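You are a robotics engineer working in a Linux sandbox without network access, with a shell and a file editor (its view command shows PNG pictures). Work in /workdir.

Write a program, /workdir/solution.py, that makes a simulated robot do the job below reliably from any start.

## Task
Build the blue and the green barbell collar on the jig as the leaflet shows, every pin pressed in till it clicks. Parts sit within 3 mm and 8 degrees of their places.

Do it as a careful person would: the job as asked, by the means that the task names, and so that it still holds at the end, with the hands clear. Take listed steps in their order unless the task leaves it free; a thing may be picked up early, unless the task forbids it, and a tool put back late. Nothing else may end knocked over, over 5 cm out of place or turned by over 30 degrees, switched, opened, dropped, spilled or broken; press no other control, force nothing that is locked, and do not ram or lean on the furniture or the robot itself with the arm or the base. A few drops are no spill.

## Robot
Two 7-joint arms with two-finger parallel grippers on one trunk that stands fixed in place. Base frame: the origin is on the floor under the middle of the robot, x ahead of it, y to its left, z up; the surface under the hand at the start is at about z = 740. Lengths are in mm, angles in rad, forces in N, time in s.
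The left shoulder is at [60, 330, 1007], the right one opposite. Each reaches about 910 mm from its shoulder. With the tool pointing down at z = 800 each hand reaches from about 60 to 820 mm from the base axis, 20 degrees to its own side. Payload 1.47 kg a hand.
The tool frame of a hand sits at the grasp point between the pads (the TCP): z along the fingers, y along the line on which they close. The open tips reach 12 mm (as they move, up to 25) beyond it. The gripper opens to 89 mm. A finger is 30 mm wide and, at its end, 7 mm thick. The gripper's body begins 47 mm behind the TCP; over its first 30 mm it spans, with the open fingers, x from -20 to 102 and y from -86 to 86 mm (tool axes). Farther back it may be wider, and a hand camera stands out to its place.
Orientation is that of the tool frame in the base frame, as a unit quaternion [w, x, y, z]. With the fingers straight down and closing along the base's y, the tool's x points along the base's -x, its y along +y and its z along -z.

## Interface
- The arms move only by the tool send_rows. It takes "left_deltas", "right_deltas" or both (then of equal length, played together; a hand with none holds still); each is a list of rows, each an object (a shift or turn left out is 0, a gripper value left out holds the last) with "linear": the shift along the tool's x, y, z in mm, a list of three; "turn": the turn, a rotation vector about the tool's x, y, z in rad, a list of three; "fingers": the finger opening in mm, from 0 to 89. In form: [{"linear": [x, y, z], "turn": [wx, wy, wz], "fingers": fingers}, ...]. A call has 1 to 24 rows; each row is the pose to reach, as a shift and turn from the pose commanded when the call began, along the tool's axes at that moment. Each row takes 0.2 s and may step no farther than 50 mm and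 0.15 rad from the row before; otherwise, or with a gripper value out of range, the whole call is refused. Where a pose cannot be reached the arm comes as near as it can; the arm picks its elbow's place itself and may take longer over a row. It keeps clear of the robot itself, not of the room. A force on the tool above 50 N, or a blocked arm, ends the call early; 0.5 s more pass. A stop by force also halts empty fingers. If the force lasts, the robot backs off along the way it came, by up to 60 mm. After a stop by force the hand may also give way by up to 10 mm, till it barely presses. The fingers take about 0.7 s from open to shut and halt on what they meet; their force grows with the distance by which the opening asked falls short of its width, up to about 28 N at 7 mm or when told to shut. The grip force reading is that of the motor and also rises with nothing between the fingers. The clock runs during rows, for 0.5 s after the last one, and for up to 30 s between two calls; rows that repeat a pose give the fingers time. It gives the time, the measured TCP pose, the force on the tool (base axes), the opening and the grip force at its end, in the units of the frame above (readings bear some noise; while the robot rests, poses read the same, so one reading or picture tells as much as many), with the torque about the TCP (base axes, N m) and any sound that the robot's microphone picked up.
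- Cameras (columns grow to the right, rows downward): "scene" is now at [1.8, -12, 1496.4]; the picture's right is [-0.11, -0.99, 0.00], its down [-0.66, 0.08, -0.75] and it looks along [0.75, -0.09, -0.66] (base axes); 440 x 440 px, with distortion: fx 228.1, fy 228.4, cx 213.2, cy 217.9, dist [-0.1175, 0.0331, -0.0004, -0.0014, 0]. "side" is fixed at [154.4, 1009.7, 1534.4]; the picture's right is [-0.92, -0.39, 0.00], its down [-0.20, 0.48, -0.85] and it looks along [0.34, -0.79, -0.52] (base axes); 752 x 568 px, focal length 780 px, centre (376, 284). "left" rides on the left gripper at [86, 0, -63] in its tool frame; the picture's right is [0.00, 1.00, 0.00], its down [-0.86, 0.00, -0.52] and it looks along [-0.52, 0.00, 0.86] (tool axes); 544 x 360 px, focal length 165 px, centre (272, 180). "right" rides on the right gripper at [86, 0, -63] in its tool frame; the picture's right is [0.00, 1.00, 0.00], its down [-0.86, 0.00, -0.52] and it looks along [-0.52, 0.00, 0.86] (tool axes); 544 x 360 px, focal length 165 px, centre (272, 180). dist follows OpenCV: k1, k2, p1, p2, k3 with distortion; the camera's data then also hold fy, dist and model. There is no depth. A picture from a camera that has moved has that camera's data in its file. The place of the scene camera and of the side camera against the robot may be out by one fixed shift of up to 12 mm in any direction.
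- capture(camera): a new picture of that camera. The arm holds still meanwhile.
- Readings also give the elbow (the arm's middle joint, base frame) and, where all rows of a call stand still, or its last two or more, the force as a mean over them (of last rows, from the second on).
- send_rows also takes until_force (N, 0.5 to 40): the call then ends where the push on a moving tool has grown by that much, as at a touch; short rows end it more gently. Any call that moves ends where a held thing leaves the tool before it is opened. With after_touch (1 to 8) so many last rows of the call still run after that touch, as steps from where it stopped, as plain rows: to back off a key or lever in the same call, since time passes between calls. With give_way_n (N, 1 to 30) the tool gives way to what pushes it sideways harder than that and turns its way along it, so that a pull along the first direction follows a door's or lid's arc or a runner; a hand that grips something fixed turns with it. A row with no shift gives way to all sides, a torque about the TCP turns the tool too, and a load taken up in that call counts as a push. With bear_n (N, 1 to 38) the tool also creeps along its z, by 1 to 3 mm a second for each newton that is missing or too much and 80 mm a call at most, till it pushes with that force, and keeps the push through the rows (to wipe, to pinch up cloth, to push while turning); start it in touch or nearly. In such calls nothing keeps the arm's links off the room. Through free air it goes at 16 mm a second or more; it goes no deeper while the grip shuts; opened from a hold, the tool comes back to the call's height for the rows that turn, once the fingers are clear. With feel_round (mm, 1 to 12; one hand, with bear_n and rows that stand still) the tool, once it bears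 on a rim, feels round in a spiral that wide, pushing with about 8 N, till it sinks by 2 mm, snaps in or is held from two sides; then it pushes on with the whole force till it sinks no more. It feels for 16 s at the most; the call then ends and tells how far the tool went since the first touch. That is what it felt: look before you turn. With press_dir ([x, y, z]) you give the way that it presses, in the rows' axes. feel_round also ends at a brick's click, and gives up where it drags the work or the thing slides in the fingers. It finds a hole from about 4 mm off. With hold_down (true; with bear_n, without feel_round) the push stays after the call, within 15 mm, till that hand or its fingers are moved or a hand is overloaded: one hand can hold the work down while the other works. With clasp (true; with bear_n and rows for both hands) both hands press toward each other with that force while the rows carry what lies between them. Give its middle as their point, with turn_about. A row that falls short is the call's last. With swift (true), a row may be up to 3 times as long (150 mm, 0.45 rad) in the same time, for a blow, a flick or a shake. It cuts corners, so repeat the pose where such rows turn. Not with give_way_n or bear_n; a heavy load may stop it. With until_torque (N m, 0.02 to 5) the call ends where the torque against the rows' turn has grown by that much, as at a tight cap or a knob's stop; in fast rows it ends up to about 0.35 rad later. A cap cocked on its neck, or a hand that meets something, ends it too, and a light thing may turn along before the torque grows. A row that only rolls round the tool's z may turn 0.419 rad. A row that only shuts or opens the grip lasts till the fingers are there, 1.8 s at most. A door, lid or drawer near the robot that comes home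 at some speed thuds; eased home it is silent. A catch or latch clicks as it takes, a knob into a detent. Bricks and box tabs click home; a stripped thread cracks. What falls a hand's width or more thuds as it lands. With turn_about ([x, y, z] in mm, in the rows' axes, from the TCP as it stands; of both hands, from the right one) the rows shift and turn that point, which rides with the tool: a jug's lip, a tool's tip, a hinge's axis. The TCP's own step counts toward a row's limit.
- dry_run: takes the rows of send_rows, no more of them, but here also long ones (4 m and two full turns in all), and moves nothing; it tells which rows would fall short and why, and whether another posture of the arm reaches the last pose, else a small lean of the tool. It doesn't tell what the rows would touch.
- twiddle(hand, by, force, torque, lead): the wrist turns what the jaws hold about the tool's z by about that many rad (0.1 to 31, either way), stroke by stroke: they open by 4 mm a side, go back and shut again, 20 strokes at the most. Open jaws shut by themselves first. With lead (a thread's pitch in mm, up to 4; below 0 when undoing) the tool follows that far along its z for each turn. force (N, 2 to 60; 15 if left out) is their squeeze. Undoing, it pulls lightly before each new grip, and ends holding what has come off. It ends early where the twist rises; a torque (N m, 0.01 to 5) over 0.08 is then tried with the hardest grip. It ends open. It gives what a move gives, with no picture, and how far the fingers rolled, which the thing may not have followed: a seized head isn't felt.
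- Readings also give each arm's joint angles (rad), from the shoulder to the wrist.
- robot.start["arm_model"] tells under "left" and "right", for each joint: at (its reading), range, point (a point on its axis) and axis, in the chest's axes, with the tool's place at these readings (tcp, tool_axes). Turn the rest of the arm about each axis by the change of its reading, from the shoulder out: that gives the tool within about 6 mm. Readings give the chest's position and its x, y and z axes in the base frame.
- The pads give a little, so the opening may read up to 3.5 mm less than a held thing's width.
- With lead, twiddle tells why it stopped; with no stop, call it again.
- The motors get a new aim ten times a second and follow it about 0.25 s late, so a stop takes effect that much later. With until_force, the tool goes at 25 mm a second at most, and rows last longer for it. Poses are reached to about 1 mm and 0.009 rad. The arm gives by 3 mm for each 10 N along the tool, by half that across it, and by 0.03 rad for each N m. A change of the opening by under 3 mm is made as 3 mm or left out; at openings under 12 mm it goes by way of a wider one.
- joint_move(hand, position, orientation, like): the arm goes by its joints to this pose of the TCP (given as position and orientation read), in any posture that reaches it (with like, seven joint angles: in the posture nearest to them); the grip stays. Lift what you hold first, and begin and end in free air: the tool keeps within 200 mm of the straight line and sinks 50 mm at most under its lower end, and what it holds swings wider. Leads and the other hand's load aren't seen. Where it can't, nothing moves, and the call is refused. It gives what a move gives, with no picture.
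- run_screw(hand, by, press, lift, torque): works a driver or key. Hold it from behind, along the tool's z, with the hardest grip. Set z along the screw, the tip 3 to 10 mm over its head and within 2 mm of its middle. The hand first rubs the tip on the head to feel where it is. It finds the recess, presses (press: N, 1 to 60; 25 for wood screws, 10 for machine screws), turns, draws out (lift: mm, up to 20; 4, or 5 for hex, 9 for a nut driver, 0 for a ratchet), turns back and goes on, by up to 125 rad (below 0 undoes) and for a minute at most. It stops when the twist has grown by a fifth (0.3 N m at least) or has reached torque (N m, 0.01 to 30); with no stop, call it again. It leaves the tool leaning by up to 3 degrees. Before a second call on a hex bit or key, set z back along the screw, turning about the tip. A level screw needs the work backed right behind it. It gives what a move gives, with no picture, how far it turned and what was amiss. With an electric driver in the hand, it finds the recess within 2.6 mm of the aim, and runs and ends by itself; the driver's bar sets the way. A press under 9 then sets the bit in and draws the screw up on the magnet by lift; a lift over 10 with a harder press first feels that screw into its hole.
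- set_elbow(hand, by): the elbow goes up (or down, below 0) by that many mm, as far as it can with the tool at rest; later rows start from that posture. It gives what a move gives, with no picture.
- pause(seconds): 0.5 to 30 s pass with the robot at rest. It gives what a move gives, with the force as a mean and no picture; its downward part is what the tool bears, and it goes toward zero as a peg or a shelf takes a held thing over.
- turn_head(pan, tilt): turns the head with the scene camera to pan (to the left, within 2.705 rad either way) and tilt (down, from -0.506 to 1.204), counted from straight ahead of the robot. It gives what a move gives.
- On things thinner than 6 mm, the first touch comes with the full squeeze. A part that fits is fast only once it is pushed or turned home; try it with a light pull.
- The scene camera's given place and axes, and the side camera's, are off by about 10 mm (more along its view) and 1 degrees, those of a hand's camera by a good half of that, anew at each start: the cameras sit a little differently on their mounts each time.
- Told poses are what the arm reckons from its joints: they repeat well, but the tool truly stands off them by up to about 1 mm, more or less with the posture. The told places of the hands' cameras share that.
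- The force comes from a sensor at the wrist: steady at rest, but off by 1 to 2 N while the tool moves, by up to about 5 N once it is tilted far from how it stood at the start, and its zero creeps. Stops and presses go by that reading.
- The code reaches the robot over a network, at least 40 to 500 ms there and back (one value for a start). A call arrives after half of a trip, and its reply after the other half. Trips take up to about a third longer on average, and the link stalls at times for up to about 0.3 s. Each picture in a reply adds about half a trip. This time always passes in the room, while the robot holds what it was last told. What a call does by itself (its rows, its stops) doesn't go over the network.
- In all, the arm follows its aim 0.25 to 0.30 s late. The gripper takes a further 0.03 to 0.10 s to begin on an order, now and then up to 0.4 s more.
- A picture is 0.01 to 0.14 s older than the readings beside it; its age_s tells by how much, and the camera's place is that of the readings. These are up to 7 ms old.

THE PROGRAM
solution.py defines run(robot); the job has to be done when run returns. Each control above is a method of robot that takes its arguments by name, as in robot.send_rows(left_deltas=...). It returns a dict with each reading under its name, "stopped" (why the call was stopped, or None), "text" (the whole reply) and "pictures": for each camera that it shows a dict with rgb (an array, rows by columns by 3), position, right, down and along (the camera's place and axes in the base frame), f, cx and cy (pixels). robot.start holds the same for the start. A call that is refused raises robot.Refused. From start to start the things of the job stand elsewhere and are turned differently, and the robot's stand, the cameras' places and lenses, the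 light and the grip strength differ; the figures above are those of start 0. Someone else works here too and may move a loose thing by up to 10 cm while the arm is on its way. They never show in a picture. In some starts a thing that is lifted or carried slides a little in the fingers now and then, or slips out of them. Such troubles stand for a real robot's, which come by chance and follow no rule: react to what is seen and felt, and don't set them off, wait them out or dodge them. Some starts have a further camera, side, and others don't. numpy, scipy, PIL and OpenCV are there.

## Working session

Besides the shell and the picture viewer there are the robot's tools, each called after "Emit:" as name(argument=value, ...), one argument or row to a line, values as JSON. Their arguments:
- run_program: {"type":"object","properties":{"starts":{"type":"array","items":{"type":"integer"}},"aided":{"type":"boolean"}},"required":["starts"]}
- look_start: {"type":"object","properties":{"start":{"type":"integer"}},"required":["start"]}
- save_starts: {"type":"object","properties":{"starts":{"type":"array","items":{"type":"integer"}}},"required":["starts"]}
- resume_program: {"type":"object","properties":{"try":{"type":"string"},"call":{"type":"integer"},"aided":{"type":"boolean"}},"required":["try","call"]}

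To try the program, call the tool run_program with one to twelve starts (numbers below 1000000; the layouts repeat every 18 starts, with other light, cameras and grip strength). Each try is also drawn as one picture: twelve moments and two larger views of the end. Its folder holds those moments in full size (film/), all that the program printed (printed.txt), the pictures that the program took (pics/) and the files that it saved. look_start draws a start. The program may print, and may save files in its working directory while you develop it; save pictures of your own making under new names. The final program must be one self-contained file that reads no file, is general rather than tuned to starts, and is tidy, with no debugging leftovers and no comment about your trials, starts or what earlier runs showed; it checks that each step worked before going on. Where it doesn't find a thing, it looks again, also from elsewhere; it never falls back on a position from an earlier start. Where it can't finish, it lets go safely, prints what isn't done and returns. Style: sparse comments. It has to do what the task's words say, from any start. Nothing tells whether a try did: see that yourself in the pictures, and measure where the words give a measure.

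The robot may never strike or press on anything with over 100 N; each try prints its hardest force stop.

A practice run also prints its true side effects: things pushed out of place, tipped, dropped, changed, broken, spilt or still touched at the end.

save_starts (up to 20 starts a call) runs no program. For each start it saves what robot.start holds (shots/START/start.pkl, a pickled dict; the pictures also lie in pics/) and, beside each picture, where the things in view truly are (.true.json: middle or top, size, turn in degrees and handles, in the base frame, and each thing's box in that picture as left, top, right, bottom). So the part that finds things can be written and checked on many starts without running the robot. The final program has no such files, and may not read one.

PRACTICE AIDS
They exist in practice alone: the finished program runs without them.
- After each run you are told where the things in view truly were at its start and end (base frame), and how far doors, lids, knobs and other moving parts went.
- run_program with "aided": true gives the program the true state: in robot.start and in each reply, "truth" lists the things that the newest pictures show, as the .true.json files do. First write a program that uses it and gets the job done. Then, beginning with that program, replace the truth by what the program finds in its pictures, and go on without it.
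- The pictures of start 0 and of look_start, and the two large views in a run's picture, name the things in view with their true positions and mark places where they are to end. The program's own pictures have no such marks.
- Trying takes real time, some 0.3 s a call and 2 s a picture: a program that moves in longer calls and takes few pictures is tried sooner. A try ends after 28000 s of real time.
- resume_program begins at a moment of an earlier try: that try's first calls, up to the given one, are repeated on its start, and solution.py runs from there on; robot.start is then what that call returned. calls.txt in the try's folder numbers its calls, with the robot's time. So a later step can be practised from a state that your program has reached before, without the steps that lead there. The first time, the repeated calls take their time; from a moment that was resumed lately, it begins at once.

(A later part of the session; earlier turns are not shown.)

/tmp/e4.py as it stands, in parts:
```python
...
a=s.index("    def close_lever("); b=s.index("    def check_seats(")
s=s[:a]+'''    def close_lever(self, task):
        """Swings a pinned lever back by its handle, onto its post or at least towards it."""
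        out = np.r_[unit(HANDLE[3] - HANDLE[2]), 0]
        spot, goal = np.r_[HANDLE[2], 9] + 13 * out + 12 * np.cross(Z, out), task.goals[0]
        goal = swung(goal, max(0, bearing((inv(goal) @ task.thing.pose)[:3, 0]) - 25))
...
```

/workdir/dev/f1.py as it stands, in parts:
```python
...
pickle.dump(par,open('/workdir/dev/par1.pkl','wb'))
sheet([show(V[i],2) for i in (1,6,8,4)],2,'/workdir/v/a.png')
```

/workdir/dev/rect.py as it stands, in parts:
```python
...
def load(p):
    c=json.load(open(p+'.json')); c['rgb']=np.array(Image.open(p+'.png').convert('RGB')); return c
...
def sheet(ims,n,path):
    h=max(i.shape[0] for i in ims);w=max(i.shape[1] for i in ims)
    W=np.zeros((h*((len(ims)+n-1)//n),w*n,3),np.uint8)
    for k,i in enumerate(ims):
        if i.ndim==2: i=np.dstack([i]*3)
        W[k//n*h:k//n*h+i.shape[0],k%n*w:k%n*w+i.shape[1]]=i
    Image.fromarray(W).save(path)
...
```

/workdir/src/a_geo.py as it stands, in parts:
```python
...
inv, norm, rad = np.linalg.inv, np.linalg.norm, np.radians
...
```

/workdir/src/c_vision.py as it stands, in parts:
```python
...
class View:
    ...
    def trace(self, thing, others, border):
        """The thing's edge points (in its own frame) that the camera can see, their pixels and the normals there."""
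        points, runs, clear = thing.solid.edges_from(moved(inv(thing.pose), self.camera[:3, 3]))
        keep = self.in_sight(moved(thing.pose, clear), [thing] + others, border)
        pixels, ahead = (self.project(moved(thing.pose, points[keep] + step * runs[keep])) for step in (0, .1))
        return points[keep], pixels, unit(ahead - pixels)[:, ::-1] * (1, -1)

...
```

Emit:
run_program(
  starts=[46,47,48,49,50,51,52,53,54,55],
)

```text
start 46: the program ran to its end; ended at 2078 s after 1328 calls; force stops 0; side effects: none; picture: runs/033_start46/film.png
truly, at the start (base frame, mm): hinge jaw middle [371.0, 240.0, 760.0], turned -50.0 degrees; catch jaw middle [516.0, 94.0, 760.0], turned 176.0 degrees; lever jaw middle [547.0, 254.0, 760.0], turned -9.0 degrees; locking lever middle [640.0, 161.0, 750.0], turned -1.0 degrees; rubber pad middle [387.0, 12.0, 760.0], turned 0.0 degrees; rubber pad middle [387.0, -34.0, 760.0], turned 0.0 degrees; rubber pad middle [387.0, -80.0, 760.0], turned 0.0 degrees; hinge jaw middle [698.0, -397.0, 760.0], turned 8.0 degrees; catch jaw middle [585.0, -405.0, 760.0], turned 35.0 degrees; lever jaw middle [418.0, -339.0, 760.0], turned 72.0 degrees; locking lever middle [481.0, -464.0, 750.0], turned 136.0 degrees; rubber pad middle [387.0, -126.0, 760.0], turned 0.0 degrees; rubber pad middle [387.0, -172.0, 760.0], turned 0.0 degrees; rubber pad middle [387.0, -218.0, 760.0], turned 0.0 degrees; hinge pin middle [458.0, 268.0, 745.0], turned -174.0 degrees; hinge pin middle [476.0, -246.0, 745.0], turned 151.0 degrees
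truly, at the end (base frame, mm): hinge jaw middle [601.0, -33.0, 770.0], turned -90.0 degrees; catch jaw middle [563.0, -9.0, 770.0], turned -90.0 degrees; lever jaw middle [563.0, -56.0, 770.0], turned -89.0 degrees; locking lever middle [539.0, -15.0, 780.0], turned -90.0 degrees; rubber pad middle [562.0, -7.0, 770.0], turned 116.0 degrees; rubber pad middle [605.0, -33.0, 770.0], turned 1.0 degrees; rubber pad middle [562.0, -59.0, 770.0], turned -116.0 degrees; hinge jaw middle [601.0, -173.0, 770.0], turned -90.0 degrees; catch jaw middle [563.0, -149.0, 770.0], turned -90.0 degrees; lever jaw middle [563.0, -196.0, 770.0], turned -90.0 degrees; locking lever middle [540.0, -155.0, 780.0], turned -90.0 degrees; rubber pad middle [562.0, -146.0, 770.0], turned 117.0 degrees; rubber pad middle [604.0, -173.0, 770.0], turned 1.0 degrees; rubber pad middle [562.0, -199.0, 770.0], turned -117.0 degrees; hinge pin middle [529.0, -50.0, 778.0], turned -150.0 degrees; hinge pin middle [596.0, -69.0, 778.0], turned -78.0 degrees

start 47: the program ran to its end; ended at 1906 s after 1338 calls; force stops 0; side effects: none; picture: runs/033_start47/film.png
truly, at the start (base frame, mm): hinge jaw middle [517.0, 387.0, 760.0], turned -33.0 degrees; catch jaw middle [731.0, 331.0, 760.0], turned 153.0 degrees; lever jaw middle [595.0, 242.0, 760.0], turned 169.0 degrees; locking lever middle [487.0, 233.0, 750.0], turned 46.0 degrees; rubber pad middle [387.0, 162.0, 760.0], turned 0.0 degrees; rubber pad middle [387.0, 116.0, 760.0], turned 0.0 degrees; rubber pad middle [387.0, 70.0, 760.0], turned 0.0 degrees; hinge jaw middle [670.0, -239.0, 760.0], turned 150.0 degrees; catch jaw middle [543.0, -157.0, 760.0], turned 93.0 degrees; lever jaw middle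 [506.0, -251.0, 760.0], turned 174.0 degrees; locking lever middle [448.0, -364.0, 750.0], turned -104.0 degrees; rubber pad middle [387.0, 24.0, 760.0], turned 0.0 degrees; rubber pad middle [387.0, -22.0, 760.0], turned 0.0 degrees; rubber pad middle [387.0, -68.0, 760.0], turned 0.0 degrees; hinge pin middle [531.0, 317.0, 745.0], turned 85.0 degrees; hinge pin middle [587.0, 354.0, 745.0], turned -166.0 degrees
truly, at the end (base frame, mm): hinge jaw middle [601.0, 117.0, 770.0], turned -90.0 degrees; catch jaw middle [563.0, 141.0, 770.0], turned -90.0 degrees; lever jaw middle [563.0, 93.0, 770.0], turned -90.0 degrees; locking lever middle [540.0, 134.0, 780.0], turned -90.0 degrees; rubber pad middle [562.0, 144.0, 770.0], turned 117.0 degrees; rubber pad middle [605.0, 118.0, 770.0], turned 0.0 degrees; rubber pad middle [562.0, 91.0, 770.0], turned -117.0 degrees; hinge jaw middle [601.0, -23.0, 770.0], turned -89.0 degrees; catch jaw middle [563.0, 0.0, 770.0], turned -90.0 degrees; lever jaw middle [563.0, -47.0, 770.0], turned -90.0 degrees; locking lever middle [539.0, -5.0, 780.0], turned -89.0 degrees; rubber pad middle [562.0, 3.0, 770.0], turned 117.0 degrees; rubber pad middle [604.0, -23.0, 770.0], turned 1.0 degrees; rubber pad middle [562.0, -49.0, 770.0], turned -116.0 degrees; hinge pin middle [596.0, 154.0, 778.0], turned 63.0 degrees; hinge pin middle [529.0, 100.0, 778.0], turned 175.0 degrees

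start 48: the program ran to its end; ended at 2074 s after 1473 calls; force stops 0; side effects: none; picture: runs/033_start48/film.png
truly, at the start (base frame, mm): hinge jaw middle [631.0, 265.0, 760.0], turned 77.0 degrees; catch jaw middle [461.0, 391.0, 760.0], turned -151.0 degrees; lever jaw middle [706.0, 425.0, 760.0], turned -63.0 degrees; locking lever middle [374.0, 308.0, 750.0], turned 108.0 degrees; rubber pad middle [387.0, 162.0, 760.0], turned 0.0 degrees; rubber pad middle [387.0, 116.0, 760.0], turned 0.0 degrees; rubber pad middle [387.0, 70.0, 760.0], turned 0.0 degrees; hinge jaw middle [586.0, -238.0, 760.0], turned 172.0 degrees; catch jaw middle [384.0, -167.0, 760.0], turned -171.0 degrees; lever jaw middle [625.0, -330.0, 760.0], turned 138.0 degrees; locking lever middle [444.0, -283.0, 750.0], turned 145.0 degrees; rubber pad middle [387.0, 24.0, 760.0], turned 0.0 degrees; rubber pad middle [387.0, -22.0, 760.0], turned 0.0 degrees; rubber pad middle [387.0, -68.0, 760.0], turned 0.0 degrees; hinge pin middle [469.0, -30.0, 745.0], turned 129.0 degrees; hinge pin middle [460.0, -162.0, 745.0], turned -147.0 degrees
truly, at the end (base frame, mm): hinge jaw middle [601.0, 117.0, 770.0], turned -89.0 degrees; catch jaw middle [562.0, 141.0, 770.0], turned -90.0 degrees; lever jaw middle [563.0, 93.0, 770.0], turned -90.0 degrees; locking lever middle [539.0, 135.0, 780.0], turned -89.0 degrees; rubber pad middle [561.0, 144.0, 770.0], turned 117.0 degrees; rubber pad middle [605.0, 118.0, 770.0], turned 0.0 degrees; rubber pad middle [562.0, 91.0, 770.0], turned -117.0 degrees; hinge jaw middle [601.0, -23.0, 770.0], turned -90.0 degrees; catch jaw middle [563.0, 0.0, 770.0], turned -90.0 degrees; lever jaw middle [563.0, -46.0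, 770.0], turned -90.0 degrees; locking lever middle [539.0, -5.0, 780.0], turned -90.0 degrees; rubber pad middle [562.0, 3.0, 770.0], turned 116.0 degrees; rubber pad middle [604.0, -23.0, 770.0], turned 0.0 degrees; rubber pad middle [562.0, -49.0, 770.0], turned -117.0 degrees; hinge pin middle [596.0, -60.0, 778.0], turned 45.0 degrees; hinge pin middle [596.0, 153.0, 779.0], turned -155.0 degrees

start 49: the program ran to its end; ended at 1947 s after 1480 calls; force stops 0; side effects: none; picture: runs/033_start49/film.png
truly, at the start (base frame, mm): hinge jaw middle [512.0, 63.0, 760.0], turned -122.0 degrees; catch jaw middle [374.0, 185.0, 760.0], turned 110.0 degrees; lever jaw middle [663.0, 210.0, 760.0], turned 56.0 degrees; locking lever middle [382.0, 52.0, 750.0], turned 175.0 degrees; rubber pad middle [337.0, -38.0, 760.0], turned 0.0 degrees; rubber pad middle [337.0, -84.0, 760.0], turned 0.0 degrees; rubber pad middle [337.0, -130.0, 760.0], turned 0.0 degrees; hinge jaw middle [627.0, -502.0, 760.0], turned 5.0 degrees; catch jaw middle [508.0, -366.0, 760.0], turned 118.0 degrees; lever jaw middle [471.0, -481.0, 760.0], turned 21.0 degrees; locking lever middle [375.0, -483.0, 750.0], turned 58.0 degrees; rubber pad middle [337.0, -176.0, 760.0], turned 0.0 degrees; rubber pad middle [337.0, -222.0, 760.0], turned 0.0 degrees; rubber pad middle [337.0, -268.0, 760.0], turned 0.0 degrees; hinge pin middle [588.0, 5.0, 745.0], turned 25.0 degrees; hinge pin middle [319.0, -388.0, 745.0], turned -1.0 degrees
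truly, at the end (base frame, mm): hinge jaw middle [551.0, -83.0, 770.0], turned -90.0 degrees; catch jaw middle [512.0, -60.0, 770.0], turned -90.0 degrees; lever jaw middle [513.0, -107.0, 770.0], turned -90.0 degrees; locking lever middle [489.0, -65.0, 780.0], turned -89.0 degrees; rubber pad middle [511.0, -57.0, 770.0], turned 117.0 degrees; rubber pad middle [555.0, -83.0, 770.0], turned 0.0 degrees; rubber pad middle [512.0, -109.0, 770.0], turned -117.0 degrees; hinge jaw middle [551.0, -223.0, 770.0], turned -90.0 degrees; catch jaw middle [513.0, -200.0, 770.0], turned -90.0 degrees; lever jaw middle [513.0, -246.0, 770.0], turned -90.0 degrees; locking lever middle [490.0, -205.0, 780.0], turned -89.0 degrees; rubber pad middle [512.0, -197.0, 770.0], turned 117.0 degrees; rubber pad middle [554.0, -223.0, 770.0], turned -1.0 degrees; rubber pad middle [512.0, -249.0, 770.0], turned -116.0 degrees; hinge pin middle [479.0, -240.0, 778.0], turned -26.0 degrees; hinge pin middle [479.0, -100.0, 778.0], turned -105.0 degrees

start 50: the program ran to its end; ended at 2363 s after 1714 calls; force stops 0; side effects: none; picture: runs/033_start50/film.png
truly, at the start (base frame, mm): hinge jaw middle [648.0, 204.0, 760.0], turned 87.0 degrees; catch jaw middle [451.0, 322.0, 760.0], turned -91.0 degrees; lever jaw middle [577.0, 389.0, 760.0], turned -94.0 degrees; locking lever middle [756.0, 341.0, 750.0], turned -44.0 degrees; rubber pad middle [387.0, 162.0, 760.0], turned 0.0 degrees; rubber pad middle [387.0, 116.0, 760.0], turned 0.0 degrees; rubber pad middle [387.0, 70.0, 760.0], turned 0.0 degrees; hinge jaw middle [476.0, -81.0, 760.0], turned -98.0 degrees; catch jaw middle [599.0, -148.0, 760.0], turned 86.0 degrees; lever jaw middle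 [450.0, -303.0, 760.0], turned -79.0 degrees; locking lever middle [386.0, -188.0, 750.0], turned -161.0 degrees; rubber pad middle [387.0, 24.0, 760.0], turned 0.0 degrees; rubber pad middle [387.0, -22.0, 760.0], turned 0.0 degrees; rubber pad middle [387.0, -68.0, 760.0], turned 0.0 degrees; hinge pin middle [579.0, -100.0, 745.0], turned 6.0 degrees; hinge pin middle [474.0, 62.0, 745.0], turned -164.0 degrees
truly, at the end (base frame, mm): hinge jaw middle [601.0, 117.0, 770.0], turned -90.0 degrees; catch jaw middle [563.0, 141.0, 770.0], turned -90.0 degrees; lever jaw middle [563.0, 94.0, 770.0], turned -90.0 degrees; locking lever middle [540.0, 135.0, 780.0], turned -91.0 degrees; rubber pad middle [562.0, 144.0, 770.0], turned 118.0 degrees; rubber pad middle [605.0, 117.0, 770.0], turned 0.0 degrees; rubber pad middle [562.0, 91.0, 770.0], turned -117.0 degrees; hinge jaw middle [601.0, -23.0, 770.0], turned -90.0 degrees; catch jaw middle [563.0, 1.0, 770.0], turned -90.0 degrees; lever jaw middle [563.0, -46.0, 770.0], turned -90.0 degrees; locking lever middle [540.0, -5.0, 780.0], turned -90.0 degrees; rubber pad middle [562.0, 3.0, 770.0], turned 117.0 degrees; rubber pad middle [605.0, -23.0, 770.0], turned 0.0 degrees; rubber pad middle [562.0, -49.0, 770.0], turned -117.0 degrees; hinge pin middle [529.0, -40.0, 778.0], turned -31.0 degrees; hinge pin middle [596.0, 13.0, 778.0], turned -15.0 degrees

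start 51: the program ran to its end; ended at 1752 s after 1300 calls; force stops 0; side effects: none; picture: runs/033_start51/film.png
truly, at the start (base frame, mm): hinge jaw middle [645.0, 310.0, 760.0], turned -80.0 degrees; catch jaw middle [598.0, 211.0, 760.0], turned 114.0 degrees; lever jaw middle [539.0, 339.0, 760.0], turned -95.0 degrees; locking lever middle [383.0, 360.0, 750.0], turned -42.0 degrees; rubber pad middle [387.0, 112.0, 760.0], turned 0.0 degrees; rubber pad middle [387.0, 66.0, 760.0], turned 0.0 degrees; rubber pad middle [387.0, 20.0, 760.0], turned 0.0 degrees; hinge jaw middle [456.0, -215.0, 760.0], turned -110.0 degrees; catch jaw middle [639.0, -176.0, 760.0], turned 91.0 degrees; lever jaw middle [537.0, -279.0, 760.0], turned -156.0 degrees; locking lever middle [380.0, -345.0, 750.0], turned 144.0 degrees; rubber pad middle [387.0, -26.0, 760.0], turned 0.0 degrees; rubber pad middle [387.0, -72.0, 760.0], turned 0.0 degrees; rubber pad middle [387.0, -118.0, 760.0], turned 0.0 degrees; hinge pin middle [335.0, 26.0, 745.0], turned 24.0 degrees; hinge pin middle [504.0, 198.0, 745.0], turned 57.0 degrees
truly, at the end (base frame, mm): hinge jaw middle [601.0, 67.0, 770.0], turned -90.0 degrees; catch jaw middle [563.0, 90.0, 770.0], turned -90.0 degrees; lever jaw middle [563.0, 44.0, 770.0], turned -90.0 degrees; locking lever middle [539.0, 85.0, 780.0], turned -90.0 degrees; rubber pad middle [561.0, 93.0, 770.0], turned 116.0 degrees; rubber pad middle [605.0, 68.0, 770.0], turned 0.0 degrees; rubber pad middle [562.0, 41.0, 770.0], turned -118.0 degrees; hinge jaw middle [601.0, -73.0, 770.0], turned -90.0 degrees; catch jaw middle [563.0, -50.0, 770.0], turned -90.0 degrees; lever jaw middle [563.0, -96.0, 770.0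], turned -90.0 degrees; locking lever middle [539.0, -55.0, 780.0], turned -90.0 degrees; rubber pad middle [561.0, -47.0, 770.0], turned 117.0 degrees; rubber pad middle [604.0, -73.0, 770.0], turned 0.0 degrees; rubber pad middle [562.0, -99.0, 770.0], turned -117.0 degrees; hinge pin middle [596.0, 31.0, 778.0], turned -91.0 degrees; hinge pin middle [596.0, -109.0, 778.0], turned -75.0 degrees

start 52: the program ran to its end; ended at 1937 s after 1351 calls; force stops 0; side effects: none; picture: runs/033_start52/film.png
truly, at the start (base frame, mm): hinge jaw middle [377.0, 259.0, 760.0], turned -53.0 degrees; catch jaw middle [680.0, 252.0, 760.0], turned 78.0 degrees; lever jaw middle [433.0, 377.0, 760.0], turned 74.0 degrees; locking lever middle [574.0, 286.0, 750.0], turned 47.0 degrees; rubber pad middle [387.0, 112.0, 760.0], turned 0.0 degrees; rubber pad middle [387.0, 66.0, 760.0], turned 0.0 degrees; rubber pad middle [387.0, 20.0, 760.0], turned 0.0 degrees; hinge jaw middle [470.0, -377.0, 760.0], turned -125.0 degrees; catch jaw middle [371.0, -326.0, 760.0], turned 85.0 degrees; lever jaw middle [622.0, -285.0, 760.0], turned -112.0 degrees; locking lever middle [499.0, -230.0, 750.0], turned -20.0 degrees; rubber pad middle [387.0, -26.0, 760.0], turned 0.0 degrees; rubber pad middle [387.0, -72.0, 760.0], turned 0.0 degrees; rubber pad middle [387.0, -118.0, 760.0], turned 0.0 degrees; hinge pin middle [403.0, -185.0, 745.0], turned 20.0 degrees; hinge pin middle [329.0, 167.0, 745.0], turned -175.0 degrees
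truly, at the end (base frame, mm): hinge jaw middle [601.0, 67.0, 770.0], turned -90.0 degrees; catch jaw middle [563.0, 90.0, 770.0], turned -90.0 degrees; lever jaw middle [563.0, 43.0, 770.0], turned -90.0 degrees; locking lever middle [539.0, 85.0, 780.0], turned -89.0 degrees; rubber pad middle [562.0, 93.0, 770.0], turned 117.0 degrees; rubber pad middle [604.0, 67.0, 770.0], turned 2.0 degrees; rubber pad middle [561.0, 41.0, 770.0], turned -117.0 degrees; hinge jaw middle [601.0, -73.0, 770.0], turned -90.0 degrees; catch jaw middle [563.0, -49.0, 770.0], turned -90.0 degrees; lever jaw middle [563.0, -96.0, 770.0], turned -90.0 degrees; locking lever middle [539.0, -55.0, 780.0], turned -89.0 degrees; rubber pad middle [562.0, -47.0, 770.0], turned 117.0 degrees; rubber pad middle [605.0, -73.0, 770.0], turned 2.0 degrees; rubber pad middle [562.0, -99.0, 770.0], turned -117.0 degrees; hinge pin middle [596.0, -37.0, 778.0], turned 69.0 degrees; hinge pin middle [530.0, -90.0, 779.0], turned -104.0 degrees

start 53: the program ran to its end; ended at 2091 s after 1655 calls; force stops 0; side effects: none; picture: runs/033_start53/film.png
truly, at the start (base frame, mm): hinge jaw middle [682.0, 228.0, 760.0], turned -6.0 degrees; catch jaw middle [584.0, 155.0, 760.0], turned -8.0 degrees; lever jaw middle [434.0, 227.0, 760.0], turned -87.0 degrees; locking lever middle [494.0, 128.0, 750.0], turned 146.0 degrees; rubber pad middle [337.0, 62.0, 760.0], turned 0.0 degrees; rubber pad middle [337.0, 16.0, 760.0], turned 0.0 degrees; rubber pad middle [337.0, -30.0, 760.0], turned 0.0 degrees; hinge jaw middle [534.0, -319.0, 760.0], turned 168.0 degrees; catch jaw middle [328.0, -221.0, 760.0], turned -88.0 degrees; lever jaw middle [661.0, -381.0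, 760.0], turned 116.0 degrees; locking lever middle [477.0, -235.0, 750.0], turned -4.0 degrees; rubber pad middle [337.0, -76.0, 760.0], turned 0.0 degrees; rubber pad middle [337.0, -122.0, 760.0], turned 0.0 degrees; rubber pad middle [337.0, -168.0, 760.0], turned 0.0 degrees; hinge pin middle [611.0, -69.0, 745.0], turned 68.0 degrees; hinge pin middle [418.0, 124.0, 745.0], turned 62.0 degrees
truly, at the end (base frame, mm): hinge jaw middle [551.0, 17.0, 770.0], turned -90.0 degrees; catch jaw middle [513.0, 40.0, 770.0], turned -90.0 degrees; lever jaw middle [512.0, -7.0, 770.0], turned -90.0 degrees; locking lever middle [490.0, 35.0, 780.0], turned -92.0 degrees; rubber pad middle [512.0, 43.0, 770.0], turned 116.0 degrees; rubber pad middle [555.0, 17.0, 770.0], turned 0.0 degrees; rubber pad middle [512.0, -9.0, 770.0], turned -117.0 degrees; hinge jaw middle [551.0, -123.0, 770.0], turned -91.0 degrees; catch jaw middle [513.0, -99.0, 770.0], turned -90.0 degrees; lever jaw middle [512.0, -146.0, 770.0], turned -90.0 degrees; locking lever middle [490.0, -105.0, 780.0], turned -93.0 degrees; rubber pad middle [512.0, -97.0, 770.0], turned 117.0 degrees; rubber pad middle [554.0, -123.0, 770.0], turned -2.0 degrees; rubber pad middle [511.0, -149.0, 770.0], turned -117.0 degrees; hinge pin middle [546.0, -86.0, 778.0], turned -139.0 degrees; hinge pin middle [546.0, 53.0, 779.0], turned -71.0 degrees

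start 54: the program ran to its end; ended at 2025 s after 1431 calls; force stops 0; side effects: none; picture: runs/033_start54/film.png
truly, at the start (base frame, mm): hinge jaw middle [818.0, 207.0, 760.0], turned 21.0 degrees; catch jaw middle [693.0, 207.0, 760.0], turned -18.0 degrees; lever jaw middle [698.0, 326.0, 760.0], turned 49.0 degrees; locking lever middle [558.0, 187.0, 750.0], turned -180.0 degrees; rubber pad middle [487.0, 112.0, 760.0], turned 0.0 degrees; rubber pad middle [487.0, 66.0, 760.0], turned 0.0 degrees; rubber pad middle [487.0, 20.0, 760.0], turned 0.0 degrees; hinge jaw middle [642.0, -250.0, 760.0], turned -105.0 degrees; catch jaw middle [804.0, -348.0, 760.0], turned 36.0 degrees; lever jaw middle [535.0, -384.0, 760.0], turned 61.0 degrees; locking lever middle [452.0, -265.0, 750.0], turned -88.0 degrees; rubber pad middle [487.0, -26.0, 760.0], turned 0.0 degrees; rubber pad middle [487.0, -72.0, 760.0], turned 0.0 degrees; rubber pad middle [487.0, -118.0, 760.0], turned 0.0 degrees; hinge pin middle [819.0, 336.0, 745.0], turned -69.0 degrees; hinge pin middle [441.0, -53.0, 745.0], turned 131.0 degrees
truly, at the end (base frame, mm): hinge jaw middle [701.0, 67.0, 770.0], turned -89.0 degrees; catch jaw middle [663.0, 91.0, 770.0], turned -90.0 degrees; lever jaw middle [663.0, 44.0, 770.0], turned -89.0 degrees; locking lever middle [640.0, 85.0, 780.0], turned -90.0 degrees; rubber pad middle [662.0, 94.0, 770.0], turned 117.0 degrees; rubber pad middle [705.0, 67.0, 770.0], turned 0.0 degrees; rubber pad middle [662.0, 41.0, 770.0], turned -118.0 degrees; hinge jaw middle [701.0, -72.0, 770.0], turned -90.0 degrees; catch jaw middle [663.0, -49.0, 770.0], turned -90.0 degrees; lever jaw middle [663.0, -96.0, 770.0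], turned -90.0 degrees; locking lever middle [639.0, -55.0, 780.0], turned -90.0 degrees; rubber pad middle [662.0, -46.0, 770.0], turned 118.0 degrees; rubber pad middle [705.0, -72.0, 770.0], turned 0.0 degrees; rubber pad middle [661.0, -99.0, 770.0], turned -116.0 degrees; hinge pin middle [696.0, -109.0, 778.0], turned 94.0 degrees; hinge pin middle [629.0, -90.0, 778.0], turned -168.0 degrees

start 55: the program ran to its end; ended at 2384 s after 1451 calls; force stops 0; side effects: none; picture: runs/033_start55/film.png
truly, at the start (base frame, mm): hinge jaw middle [715.0, 119.0, 760.0], turned 76.0 degrees; catch jaw middle [623.0, 103.0, 760.0], turned -127.0 degrees; lever jaw middle [492.0, 144.0, 760.0], turned -30.0 degrees; locking lever middle [541.0, 250.0, 750.0], turned 0.0 degrees; rubber pad middle [487.0, 12.0, 760.0], turned 0.0 degrees; rubber pad middle [487.0, -34.0, 760.0], turned 0.0 degrees; rubber pad middle [487.0, -80.0, 760.0], turned 0.0 degrees; hinge jaw middle [565.0, -367.0, 760.0], turned -144.0 degrees; catch jaw middle [795.0, -462.0, 760.0], turned -147.0 degrees; lever jaw middle [750.0, -347.0, 760.0], turned 55.0 degrees; locking lever middle [615.0, -461.0, 750.0], turned -177.0 degrees; rubber pad middle [487.0, -126.0, 760.0], turned 0.0 degrees; rubber pad middle [487.0, -172.0, 760.0], turned 0.0 degrees; rubber pad middle [487.0, -218.0, 760.0], turned 0.0 degrees; hinge pin middle [670.0, -260.0, 745.0], turned 40.0 degrees; hinge pin middle [687.0, 244.0, 745.0], turned 78.0 degrees
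truly, at the end (base frame, mm): hinge jaw middle [701.0, -33.0, 770.0], turned -90.0 degrees; catch jaw middle [663.0, -10.0, 770.0], turned -90.0 degrees; lever jaw middle [663.0, -57.0, 770.0], turned -90.0 degrees; locking lever middle [640.0, -15.0, 780.0], turned -90.0 degrees; rubber pad middle [662.0, -7.0, 770.0], turned 115.0 degrees; rubber pad middle [705.0, -33.0, 770.0], turned 0.0 degrees; rubber pad middle [662.0, -59.0, 770.0], turned -117.0 degrees; hinge jaw middle [701.0, -173.0, 770.0], turned -90.0 degrees; catch jaw middle [663.0, -149.0, 770.0], turned -90.0 degrees; lever jaw middle [663.0, -196.0, 770.0], turned -90.0 degrees; locking lever middle [640.0, -155.0, 780.0], turned -90.0 degrees; rubber pad middle [662.0, -147.0, 770.0], turned 118.0 degrees; rubber pad middle [704.0, -173.0, 770.0], turned -1.0 degrees; rubber pad middle [662.0, -199.0, 770.0], turned -117.0 degrees; hinge pin middle [696.0, -69.0, 778.0], turned -100.0 degrees; hinge pin middle [629.0, -190.0, 778.0], turned -156.0 degrees
```

```bash
cd /workdir && ls runs/033_start46 runs/033_start46/film | head -40; head -5 runs/033_start46/calls.txt | cut -c1-200; for d in runs/033_*; do echo "$d printed=$(wc -c < $d/printed.txt) snaps=$(grep -c -i 'snap\|click' $d/calls.txt) thud=$(grep -c -i thud $d/calls.txt) left=$(grep -c -i 'left the tool' $d/calls.txt)"; done; python -c "
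from PIL import Image; print(Image.open('runs/033_start46/film.png').size)"
```

```text
runs/033_start46:
calls.txt
film
film.png
pics
printed.txt
solution.py

runs/033_start46/film:
00_0s.png
01_45s.png
02_96s.png
03_201s.png
04_310s.png
05_489s.png
06_681s.png
07_839s.png
08_1032s.png
09_1416s.png
10_1743s.png
11_2078s.png
1 2.9 s joint_move
2 5.4 s joint_move
3 6.0 s dry_run
4 10.0 s send_rows
5 11.5 s send_rows
runs/033_start46 printed=0 snaps=0 thud=0 left=0
runs/033_start47 printed=0 snaps=0 thud=0 left=0
runs/033_start48 printed=0 snaps=0 thud=0 left=0
runs/033_start49 printed=0 snaps=0 thud=0 left=0
runs/033_start50 printed=0 snaps=0 thud=0 left=0
runs/033_start51 printed=0 snaps=0 thud=0 left=0
runs/033_start52 printed=0 snaps=0 thud=0 left=0
runs/033_start53 printed=0 snaps=0 thud=0 left=0
runs/033_start54 printed=0 snaps=0 thud=0 left=0
runs/033_start55 printed=0 snaps=0 thud=0 left=0
(1280, 1000)
```

View /workdir/runs/033_start50/film.png

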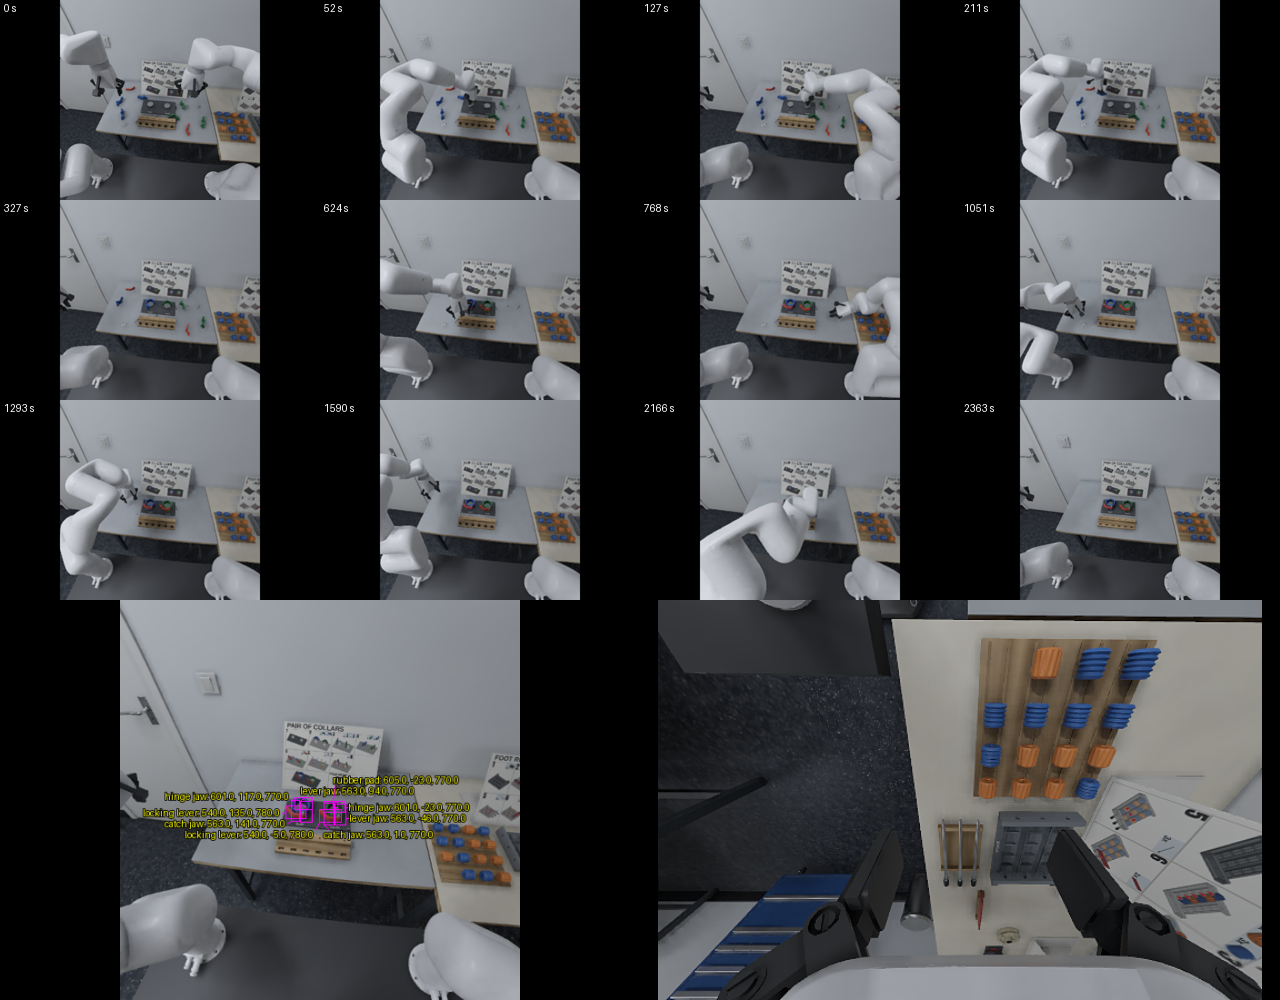

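```bash
cd /workdir && ls runs/033_start46/pics | tail -6; ls runs/033_start46/pics | wc -l; cat runs/033_start46/pics/$(ls runs/033_start46/pics | grep json | tail -1) | head -c 600; echo; tail -3 runs/033_start46/calls.txt; awk '{print $4,$5,$6,$7,$8,$9}' runs/033_*/calls.txt | sort | uniq -c | sort -rn | head
```

```text
973_left.json
973_left.png
980_left.json
980_left.png
996_left.json
996_left.png
266
{"position": [606.6, -112.3, 942.8], "right": [-0.9404, 0.3401, 0.0001], "down": [0.3089, 0.8542, -0.4184], "along": [-0.1424, -0.3934, -0.9082], "f": 164.6, "cx": 272.0, "cy": 180.0, "age_s": 0.027}
1326 2074.9 s send_rows
1327 2076.0 s send_rows
1328 2077.4 s joint_move
  10643 send_rows     
   2213 dry_run     
   1423 capture     
    242 joint_move     
```

```bash
cd /workdir && cat > dev/ends.py <<'EOF'
# python dev/ends.py RUN 'start:J:blue_y' ... -> v/a.png : the last close-ups of both collars
import sys, glob, json, os, numpy as np, cv2
run = sys.argv[1]; tiles = []
for spec in sys.argv[2:]:
    s, J, b = map(int, spec.split(':')); d = f'/workdir/runs/{run}_start{s}/pics'
    fs = sorted(glob.glob(d + '/*.json'), key=lambda f: int(os.path.basename(f).split('_')[0]))[::-1]
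    row = []
    for y in (b, b - 140):
        P = np.array([J - 8, y, 785.]); got = []
        for f in fs:
            c = json.load(open(f)); v = P - c['position']; z = v @ c['along']
            u = np.array([v @ c['right'], v @ c['down']]) / z * c['f'] + (c['cx'], c['cy'])
            if np.linalg.norm(v) < 200 and abs(u[0] - 272) < 45 and len(got) < 2:
                im = cv2.imread(f[:-4] + 'png'); h = 62 * c['f'] / z
                M = np.array([[150 / h, 0, 150 - u[0] * 150 / h], [0, 150 / h, 150 - u[1] * 150 / h]])
                t = cv2.warpAffine(im, M, (300, 300), flags=cv2.INTER_CUBIC); t = np.uint8(255 * (t / max(np.percentile(t, 99), 1)).clip(0, 1) ** .8)
                cv2.putText(t, f'{s} #{os.path.basename(f).split("_")[0]}', (4, 16), 0, .55, (0, 255, 255), 2); got.append(t)
        row += got
    tiles.append(np.hstack(row))
cv2.imwrite('/workdir/v/' + os.environ.get('O', 'a') + '.png', np.vstack(tiles))
EOF
O=a python dev/ends.py 033 46:575:-33 47:575:117 48:575:117 49:525:-83 50:575:117; O=b python dev/ends.py 033 51:575:67 52:575:67 53:525:17 54:675:67 55:675:-33
```

```text
(no output)
```

View /workdir/v/a.png

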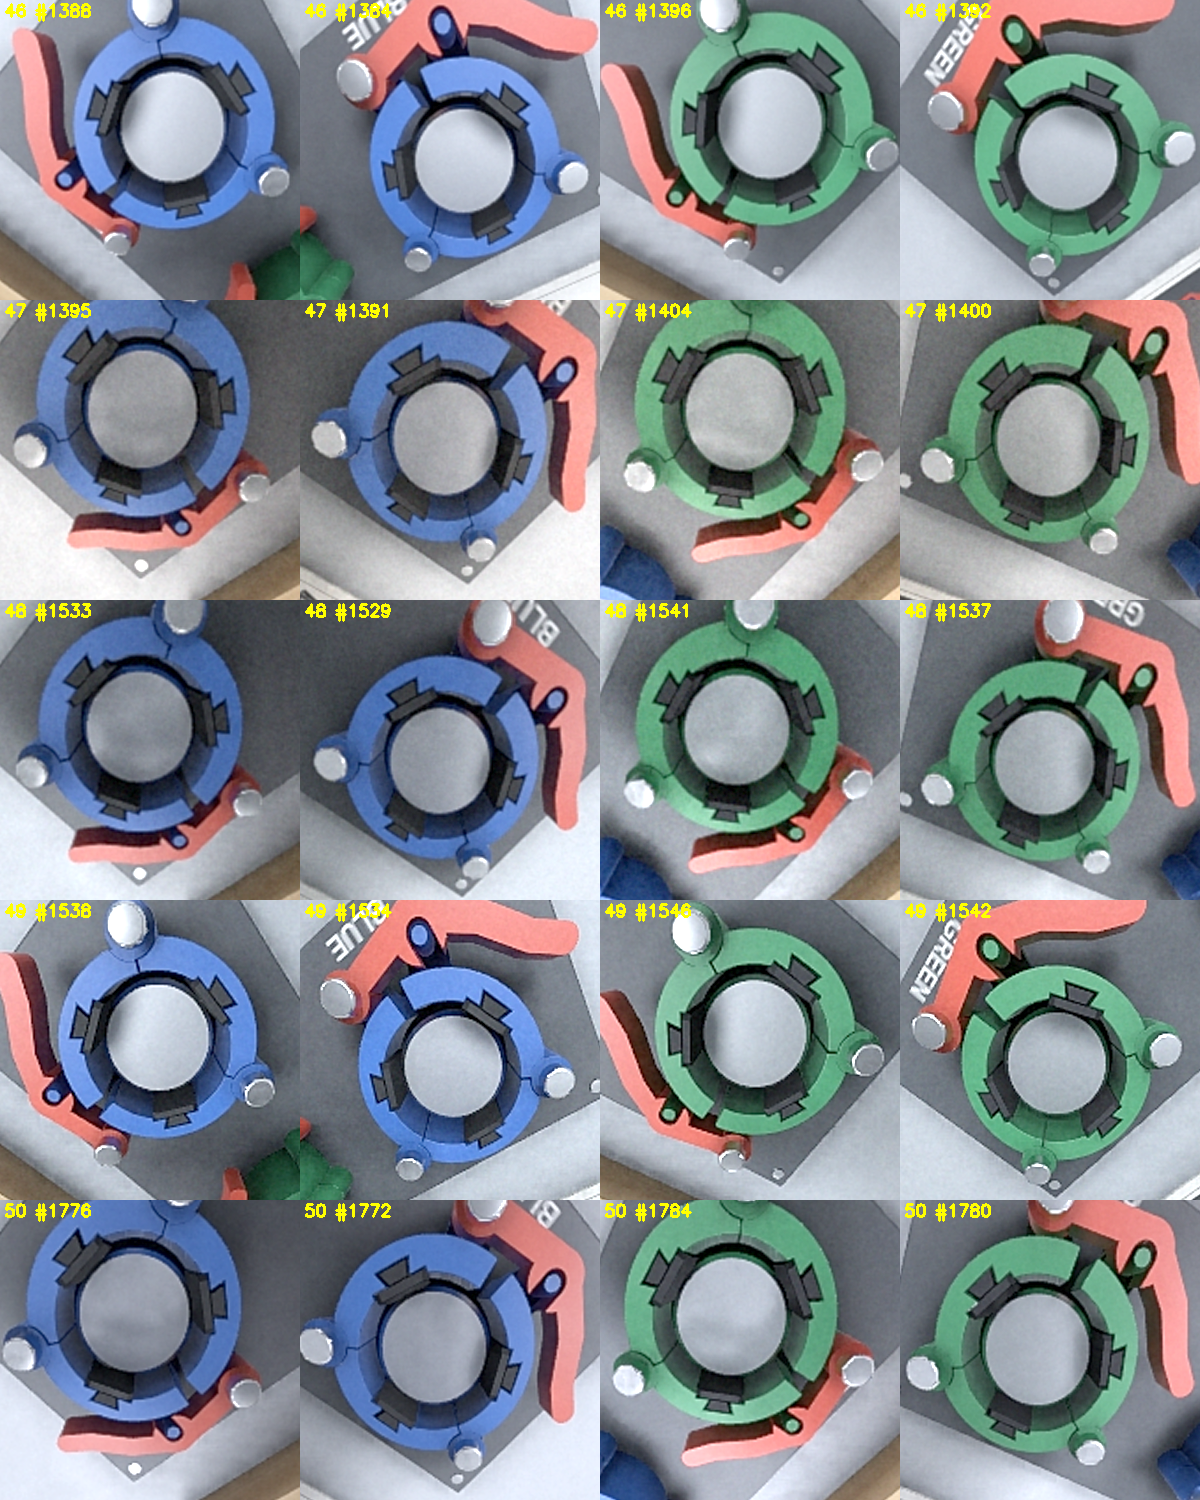

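View /workdir/v/b.png

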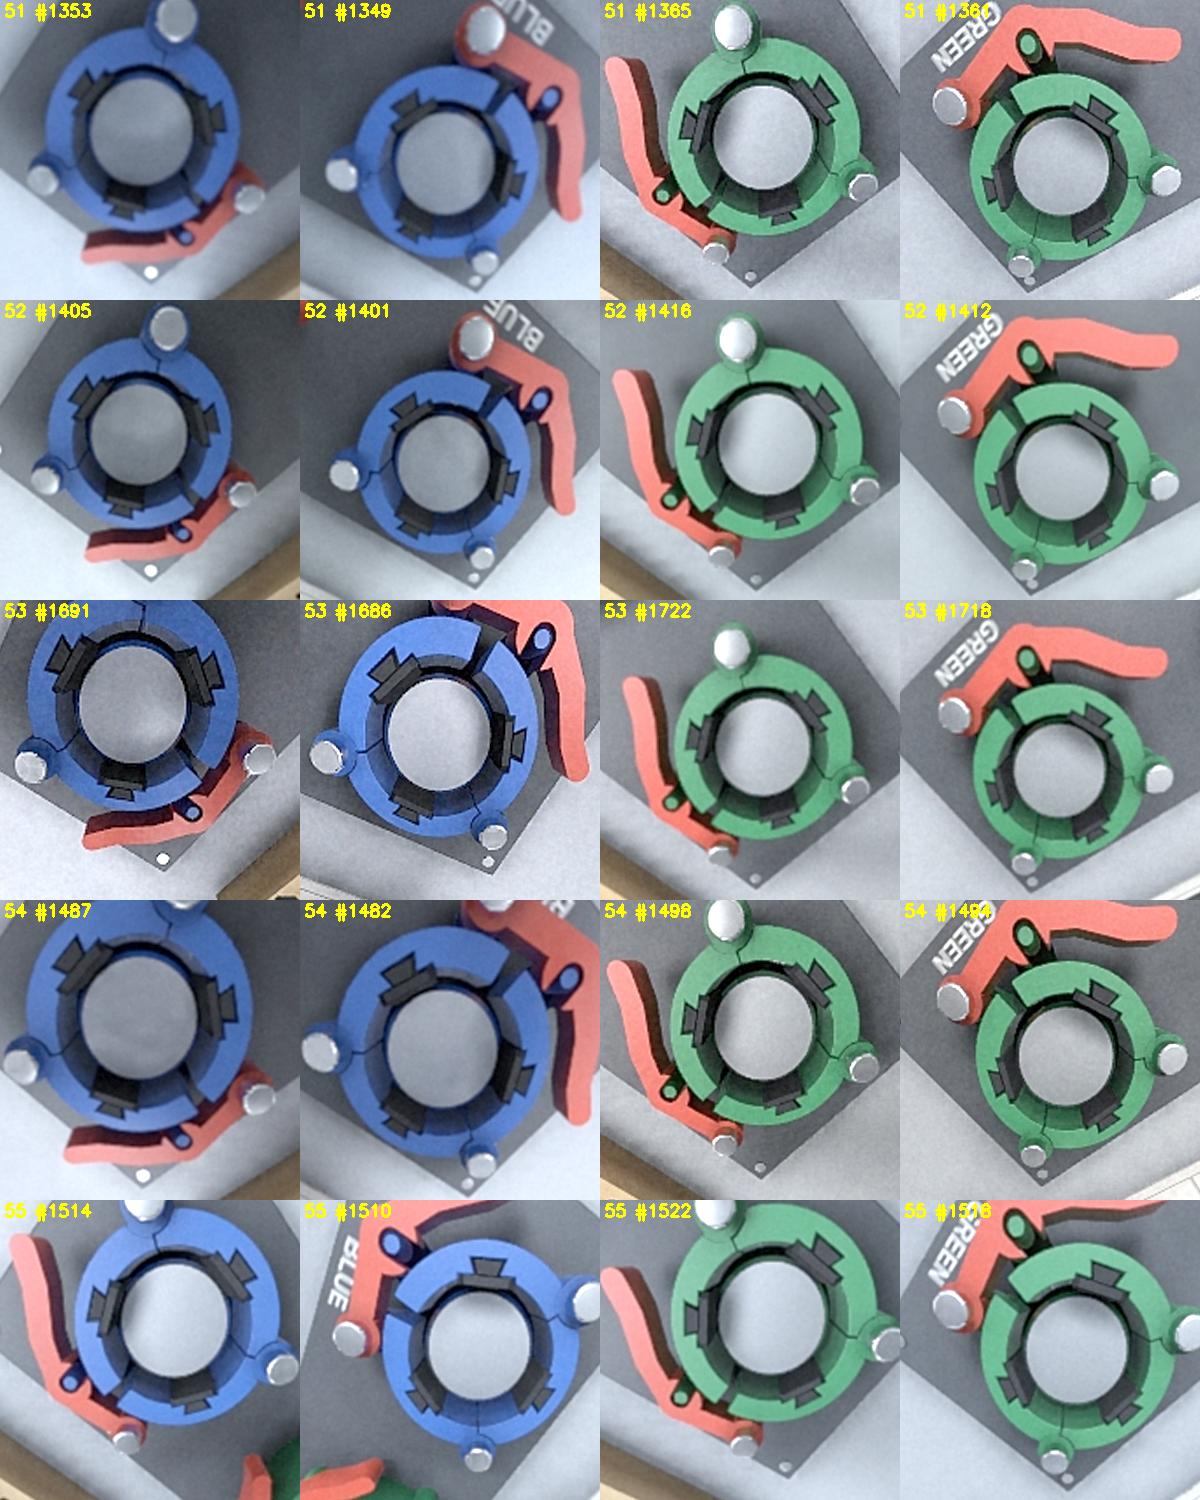

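```bash
cd /workdir && cat > dev/trace.py <<'EOF'
# for each try: runs of pictures that look at one table point from 230 mm (the search near a lost or missing part)
import sys, glob, json, os, numpy as np
def pics(d):
    out = []
    for f in sorted(glob.glob(d + '/pics/*.json'), key=lambda f: int(os.path.basename(f).split('_')[0])):
        c = json.load(open(f)); n, side = os.path.basename(f)[:-5].split('_')
        if side not in ('left', 'right'): continue
        C = np.array([(0, 1, 0), (-.85586, 0, -.51721), (-.51721, 0, .85586)]).T
        R = np.array([c['right'], c['down'], c['along']]).T @ C.T; p = np.array(c['position'])
        out.append((int(n), side, p, R, p - R @ (86.15, 0, -62.7)))
    return out
if __name__ == '__main__':
  for d in sorted(glob.glob(f'/workdir/runs/{sys.argv[1]}_*')):
    P = pics(d); hits = []
    for n, side, p, R, t in P:
        w = R @ (-np.sin(.35), 0, np.cos(.35)); s = (740 - p[2]) / w[2]; hits.append((n, side, s, p + s * w))
    res = []; k = 0
    while k < len(hits) - 1:
        j = k
        while j + 1 < len(hits) and hits[k][2] > 222 and hits[j + 1][2] > 222 and np.linalg.norm(hits[j + 1][3] - hits[k][3]) < 9: j += 1
        if j > k: res.append((hits[k][0], hits[k][1], j - k + 1, hits[k][3][:2].round().tolist()))
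        k = j + 1
    print(os.path.basename(d), len(P), res)
EOF
python dev/trace.py 033; python dev/trace.py 032 | grep "start4[15]"; grep LOST runs/032_*/log.txt | cut -c1-120
```

```text
033_start46 131 []
033_start47 129 []
033_start48 143 []
033_start49 143 [(1129, 'left', 3, [312.0, 43.0])]
033_start50 187 []
033_start51 133 []
033_start52 134 []
033_start53 155 []
033_start54 151 []
033_start55 137 []
032_start41 167 [(327, 'right', 3, [618.0, -276.0])]
032_start45 182 [(635, 'right', 3, [479.0, -204.0])]
runs/032_start41/log.txt: 373 #283 LOST catch jaw [ 618.2 -276.6  854.6] 0.0 S12
runs/032_start45/log.txt: 830 #576 LOST lever [ 479.2 -204.8  848.2] 0.0 S37
```

```bash
cd /workdir && cat > dev/sheet.py <<'EOF'
# python dev/sheet.py DIR n0 n1 cols -> v/$O.png
import sys, glob, os, cv2, numpy as np
d, a, b, cols = sys.argv[1], int(sys.argv[2]), int(sys.argv[3]), int(sys.argv[4]); W = 1600 // cols
fs = sorted((int(os.path.basename(f).split('_')[0]), f) for f in glob.glob(f'/workdir/runs/{d}/pics/*.png')); T = []
for n, f in fs:
    if a <= n <= b:
        im = cv2.imread(f)[10:290, 92:452]; im = cv2.resize(im, (W, W * 280 // 360), interpolation=cv2.INTER_AREA)
        im = np.uint8(255 * (im / max(np.percentile(im, 99), 1)).clip(0, 1) ** .8)
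        cv2.putText(im, os.path.basename(f)[:-4], (3, 14), 0, .5, (0, 255, 255), 2); T.append(im)
T += [0 * T[0]] * (-len(T) % cols)
cv2.imwrite('/workdir/v/' + os.environ.get('O', 'a') + '.png', np.vstack([np.hstack(T[k:k + cols]) for k in range(0, len(T), cols)]))
EOF
O=a python dev/sheet.py 033_start49 1085 1230 4
python - <<'EOF'
import sys; sys.path.insert(0,'/workdir/dev')
from trace import *
import importlib.util
EOF
python - <<'EOF'
import importlib.util, numpy as np
s=importlib.util.spec_from_file_location('t','/workdir/dev/trace.py'); t=importlib.util.module_from_spec(s); s.loader.exec_module(t)
for st in (50,):
    print(' '.join(f"{n}{side[0]}({q[0]:.0f},{q[1]:.0f},{q[2]:.0f})" for n,side,p,R,q in t.pics(f'/workdir/runs/033_start{st}')[28:]))
EOF
```

```text
163l(642,204,836) 181l(607,118,830) 193l(607,117,856) 200l(483,-82,835) 216l(607,-24,830) 231l(607,-23,854) 238l(448,326,835) 254l(560,146,847) 269l(562,145,855) 279r(598,-155,834) 296r(564,8,847) 311r(565,7,854) 321l(576,383,835) 338l(560,88,847) 353l(561,88,856) 362r(449,-309,834) 381r(559,-52,845) 396r(561,-50,853) 406l(739,390,819) 419l(561,181,832) 434l(562,181,859) 440l(439,-196,820) 453l(563,43,833) 466l(563,43,860) 470l(624,154,851) 475l(531,158,851) 479l(629,3,851) 483l(541,26,851) 487l(655,132,893) 491l(692,341,895) 495l(558,400,867) 499l(409,380,867) 504l(399,148,869) 508l(540,175,854) 512l(478,39,886) 516l(398,50,854) 523r(656,-35,893) 528r(694,-246,893) 532r(566,-300,866) 536r(420,-278,867) 540r(404,-45,867) 544r(549,-80,852) 548r(477,58,884) 552r(394,37,852) 558r(661,-261,781) 563r(536,-232,781) 570r(616,-204,795) 591r(571,-268,783) 596r(445,-245,783) 603r(519,-227,794) 621r(530,79,842) 656r(624,-375,795) 661r(540,-319,781) 668r(620,-306,795) 694r(570,-268,783) 699r(445,-244,783) 711l(515,-203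,797) 728l(606,175,836) 765l(526,76,824) 769l(438,95,815) 794l(629,2,851) 798l(541,26,851) 802l(526,303,783) 807l(404,273,784) 812l(427,339,782) 818l(316,300,803) 825l(386,272,796) 844l(604,100,841) 876l(467,256,782) 881l(345,239,793) 904l(630,3,851) 908l(540,26,851) 912l(476,253,784) 917l(354,238,795) 939l(630,2,851) 944l(541,26,851) 948l(479,253,785) 953l(358,237,795) 974l(630,2,850) 978l(540,26,852) 982l(597,292,784) 988l(473,263,784) 996r(632,-151,780) 1001r(503,-149,782) 1024r(630,-52,850) 1029r(538,-69,850) 1033r(548,-141,783) 1038r(421,-149,782) 1043r(567,-142,783) 1048r(465,-169,782) 1058l(478,-100,792) 1088r(576,-224,783) 1093r(447,-211,783) 1100r(519,-165,796) 1116r(522,-60,834) 1152r(657,-35,892) 1156r(693,-246,894) 1160r(566,-300,866) 1164r(420,-277,867) 1168r(403,-45,866) 1172r(550,-80,852) 1176r(477,57,884) 1180r(394,36,851) 1187l(656,132,893) 1191l(691,341,896) 1196l(558,400,869) 1200l(409,379,867) 1204l(400,148,868) 1208l(540,176,853) 1212l(477,38,886) 1216l(399,50,854) 1220l(505,262,782) 1225l(427,254,783) 1247l(481,210,796) 1262l(528,252,784) 1267l(423,260,784) 1272l(545,269,784) 1277l(439,274,783) 1284l(499,220,796) 1300l(484,236,796) 1309l(530,276,784) 1314l(403,253,784) 1319l(547,267,784) 1324l(442,271,784) 1332l(504,223,795) 1345l(532,276,783) 1350l(404,252,785) 1355l(547,267,784) 1360l(442,272,784) 1382l(530,274,784) 1387l(404,251,784) 1394l(467,221,796) 1413l(608,32,838) 1450l(497,277,784) 1455l(377,253,795) 1462l(439,239,795) 1477l(607,-41,844) 1511l(389,117,841) 1527l(605,116,851) 1549l(556,39,838) 1556l(388,162,841) 1573l(563,144,851) 1592l(653,135,838) 1599l(388,68,841) 1615l(562,92,852) 1635l(516,168,838) 1642l(387,-23,840) 1656l(605,-24,851) 1678l(557,-100,838) 1684l(388,24,840) 1698l(564,4,852) 1718l(652,-5,838) 1727r(388,-68,840) 1743r(561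,-48,850) 1765r(516,29,838) 1772l(624,153,852) 1776l(531,158,852) 1780l(630,3,851) 1784l(540,27,851)
```

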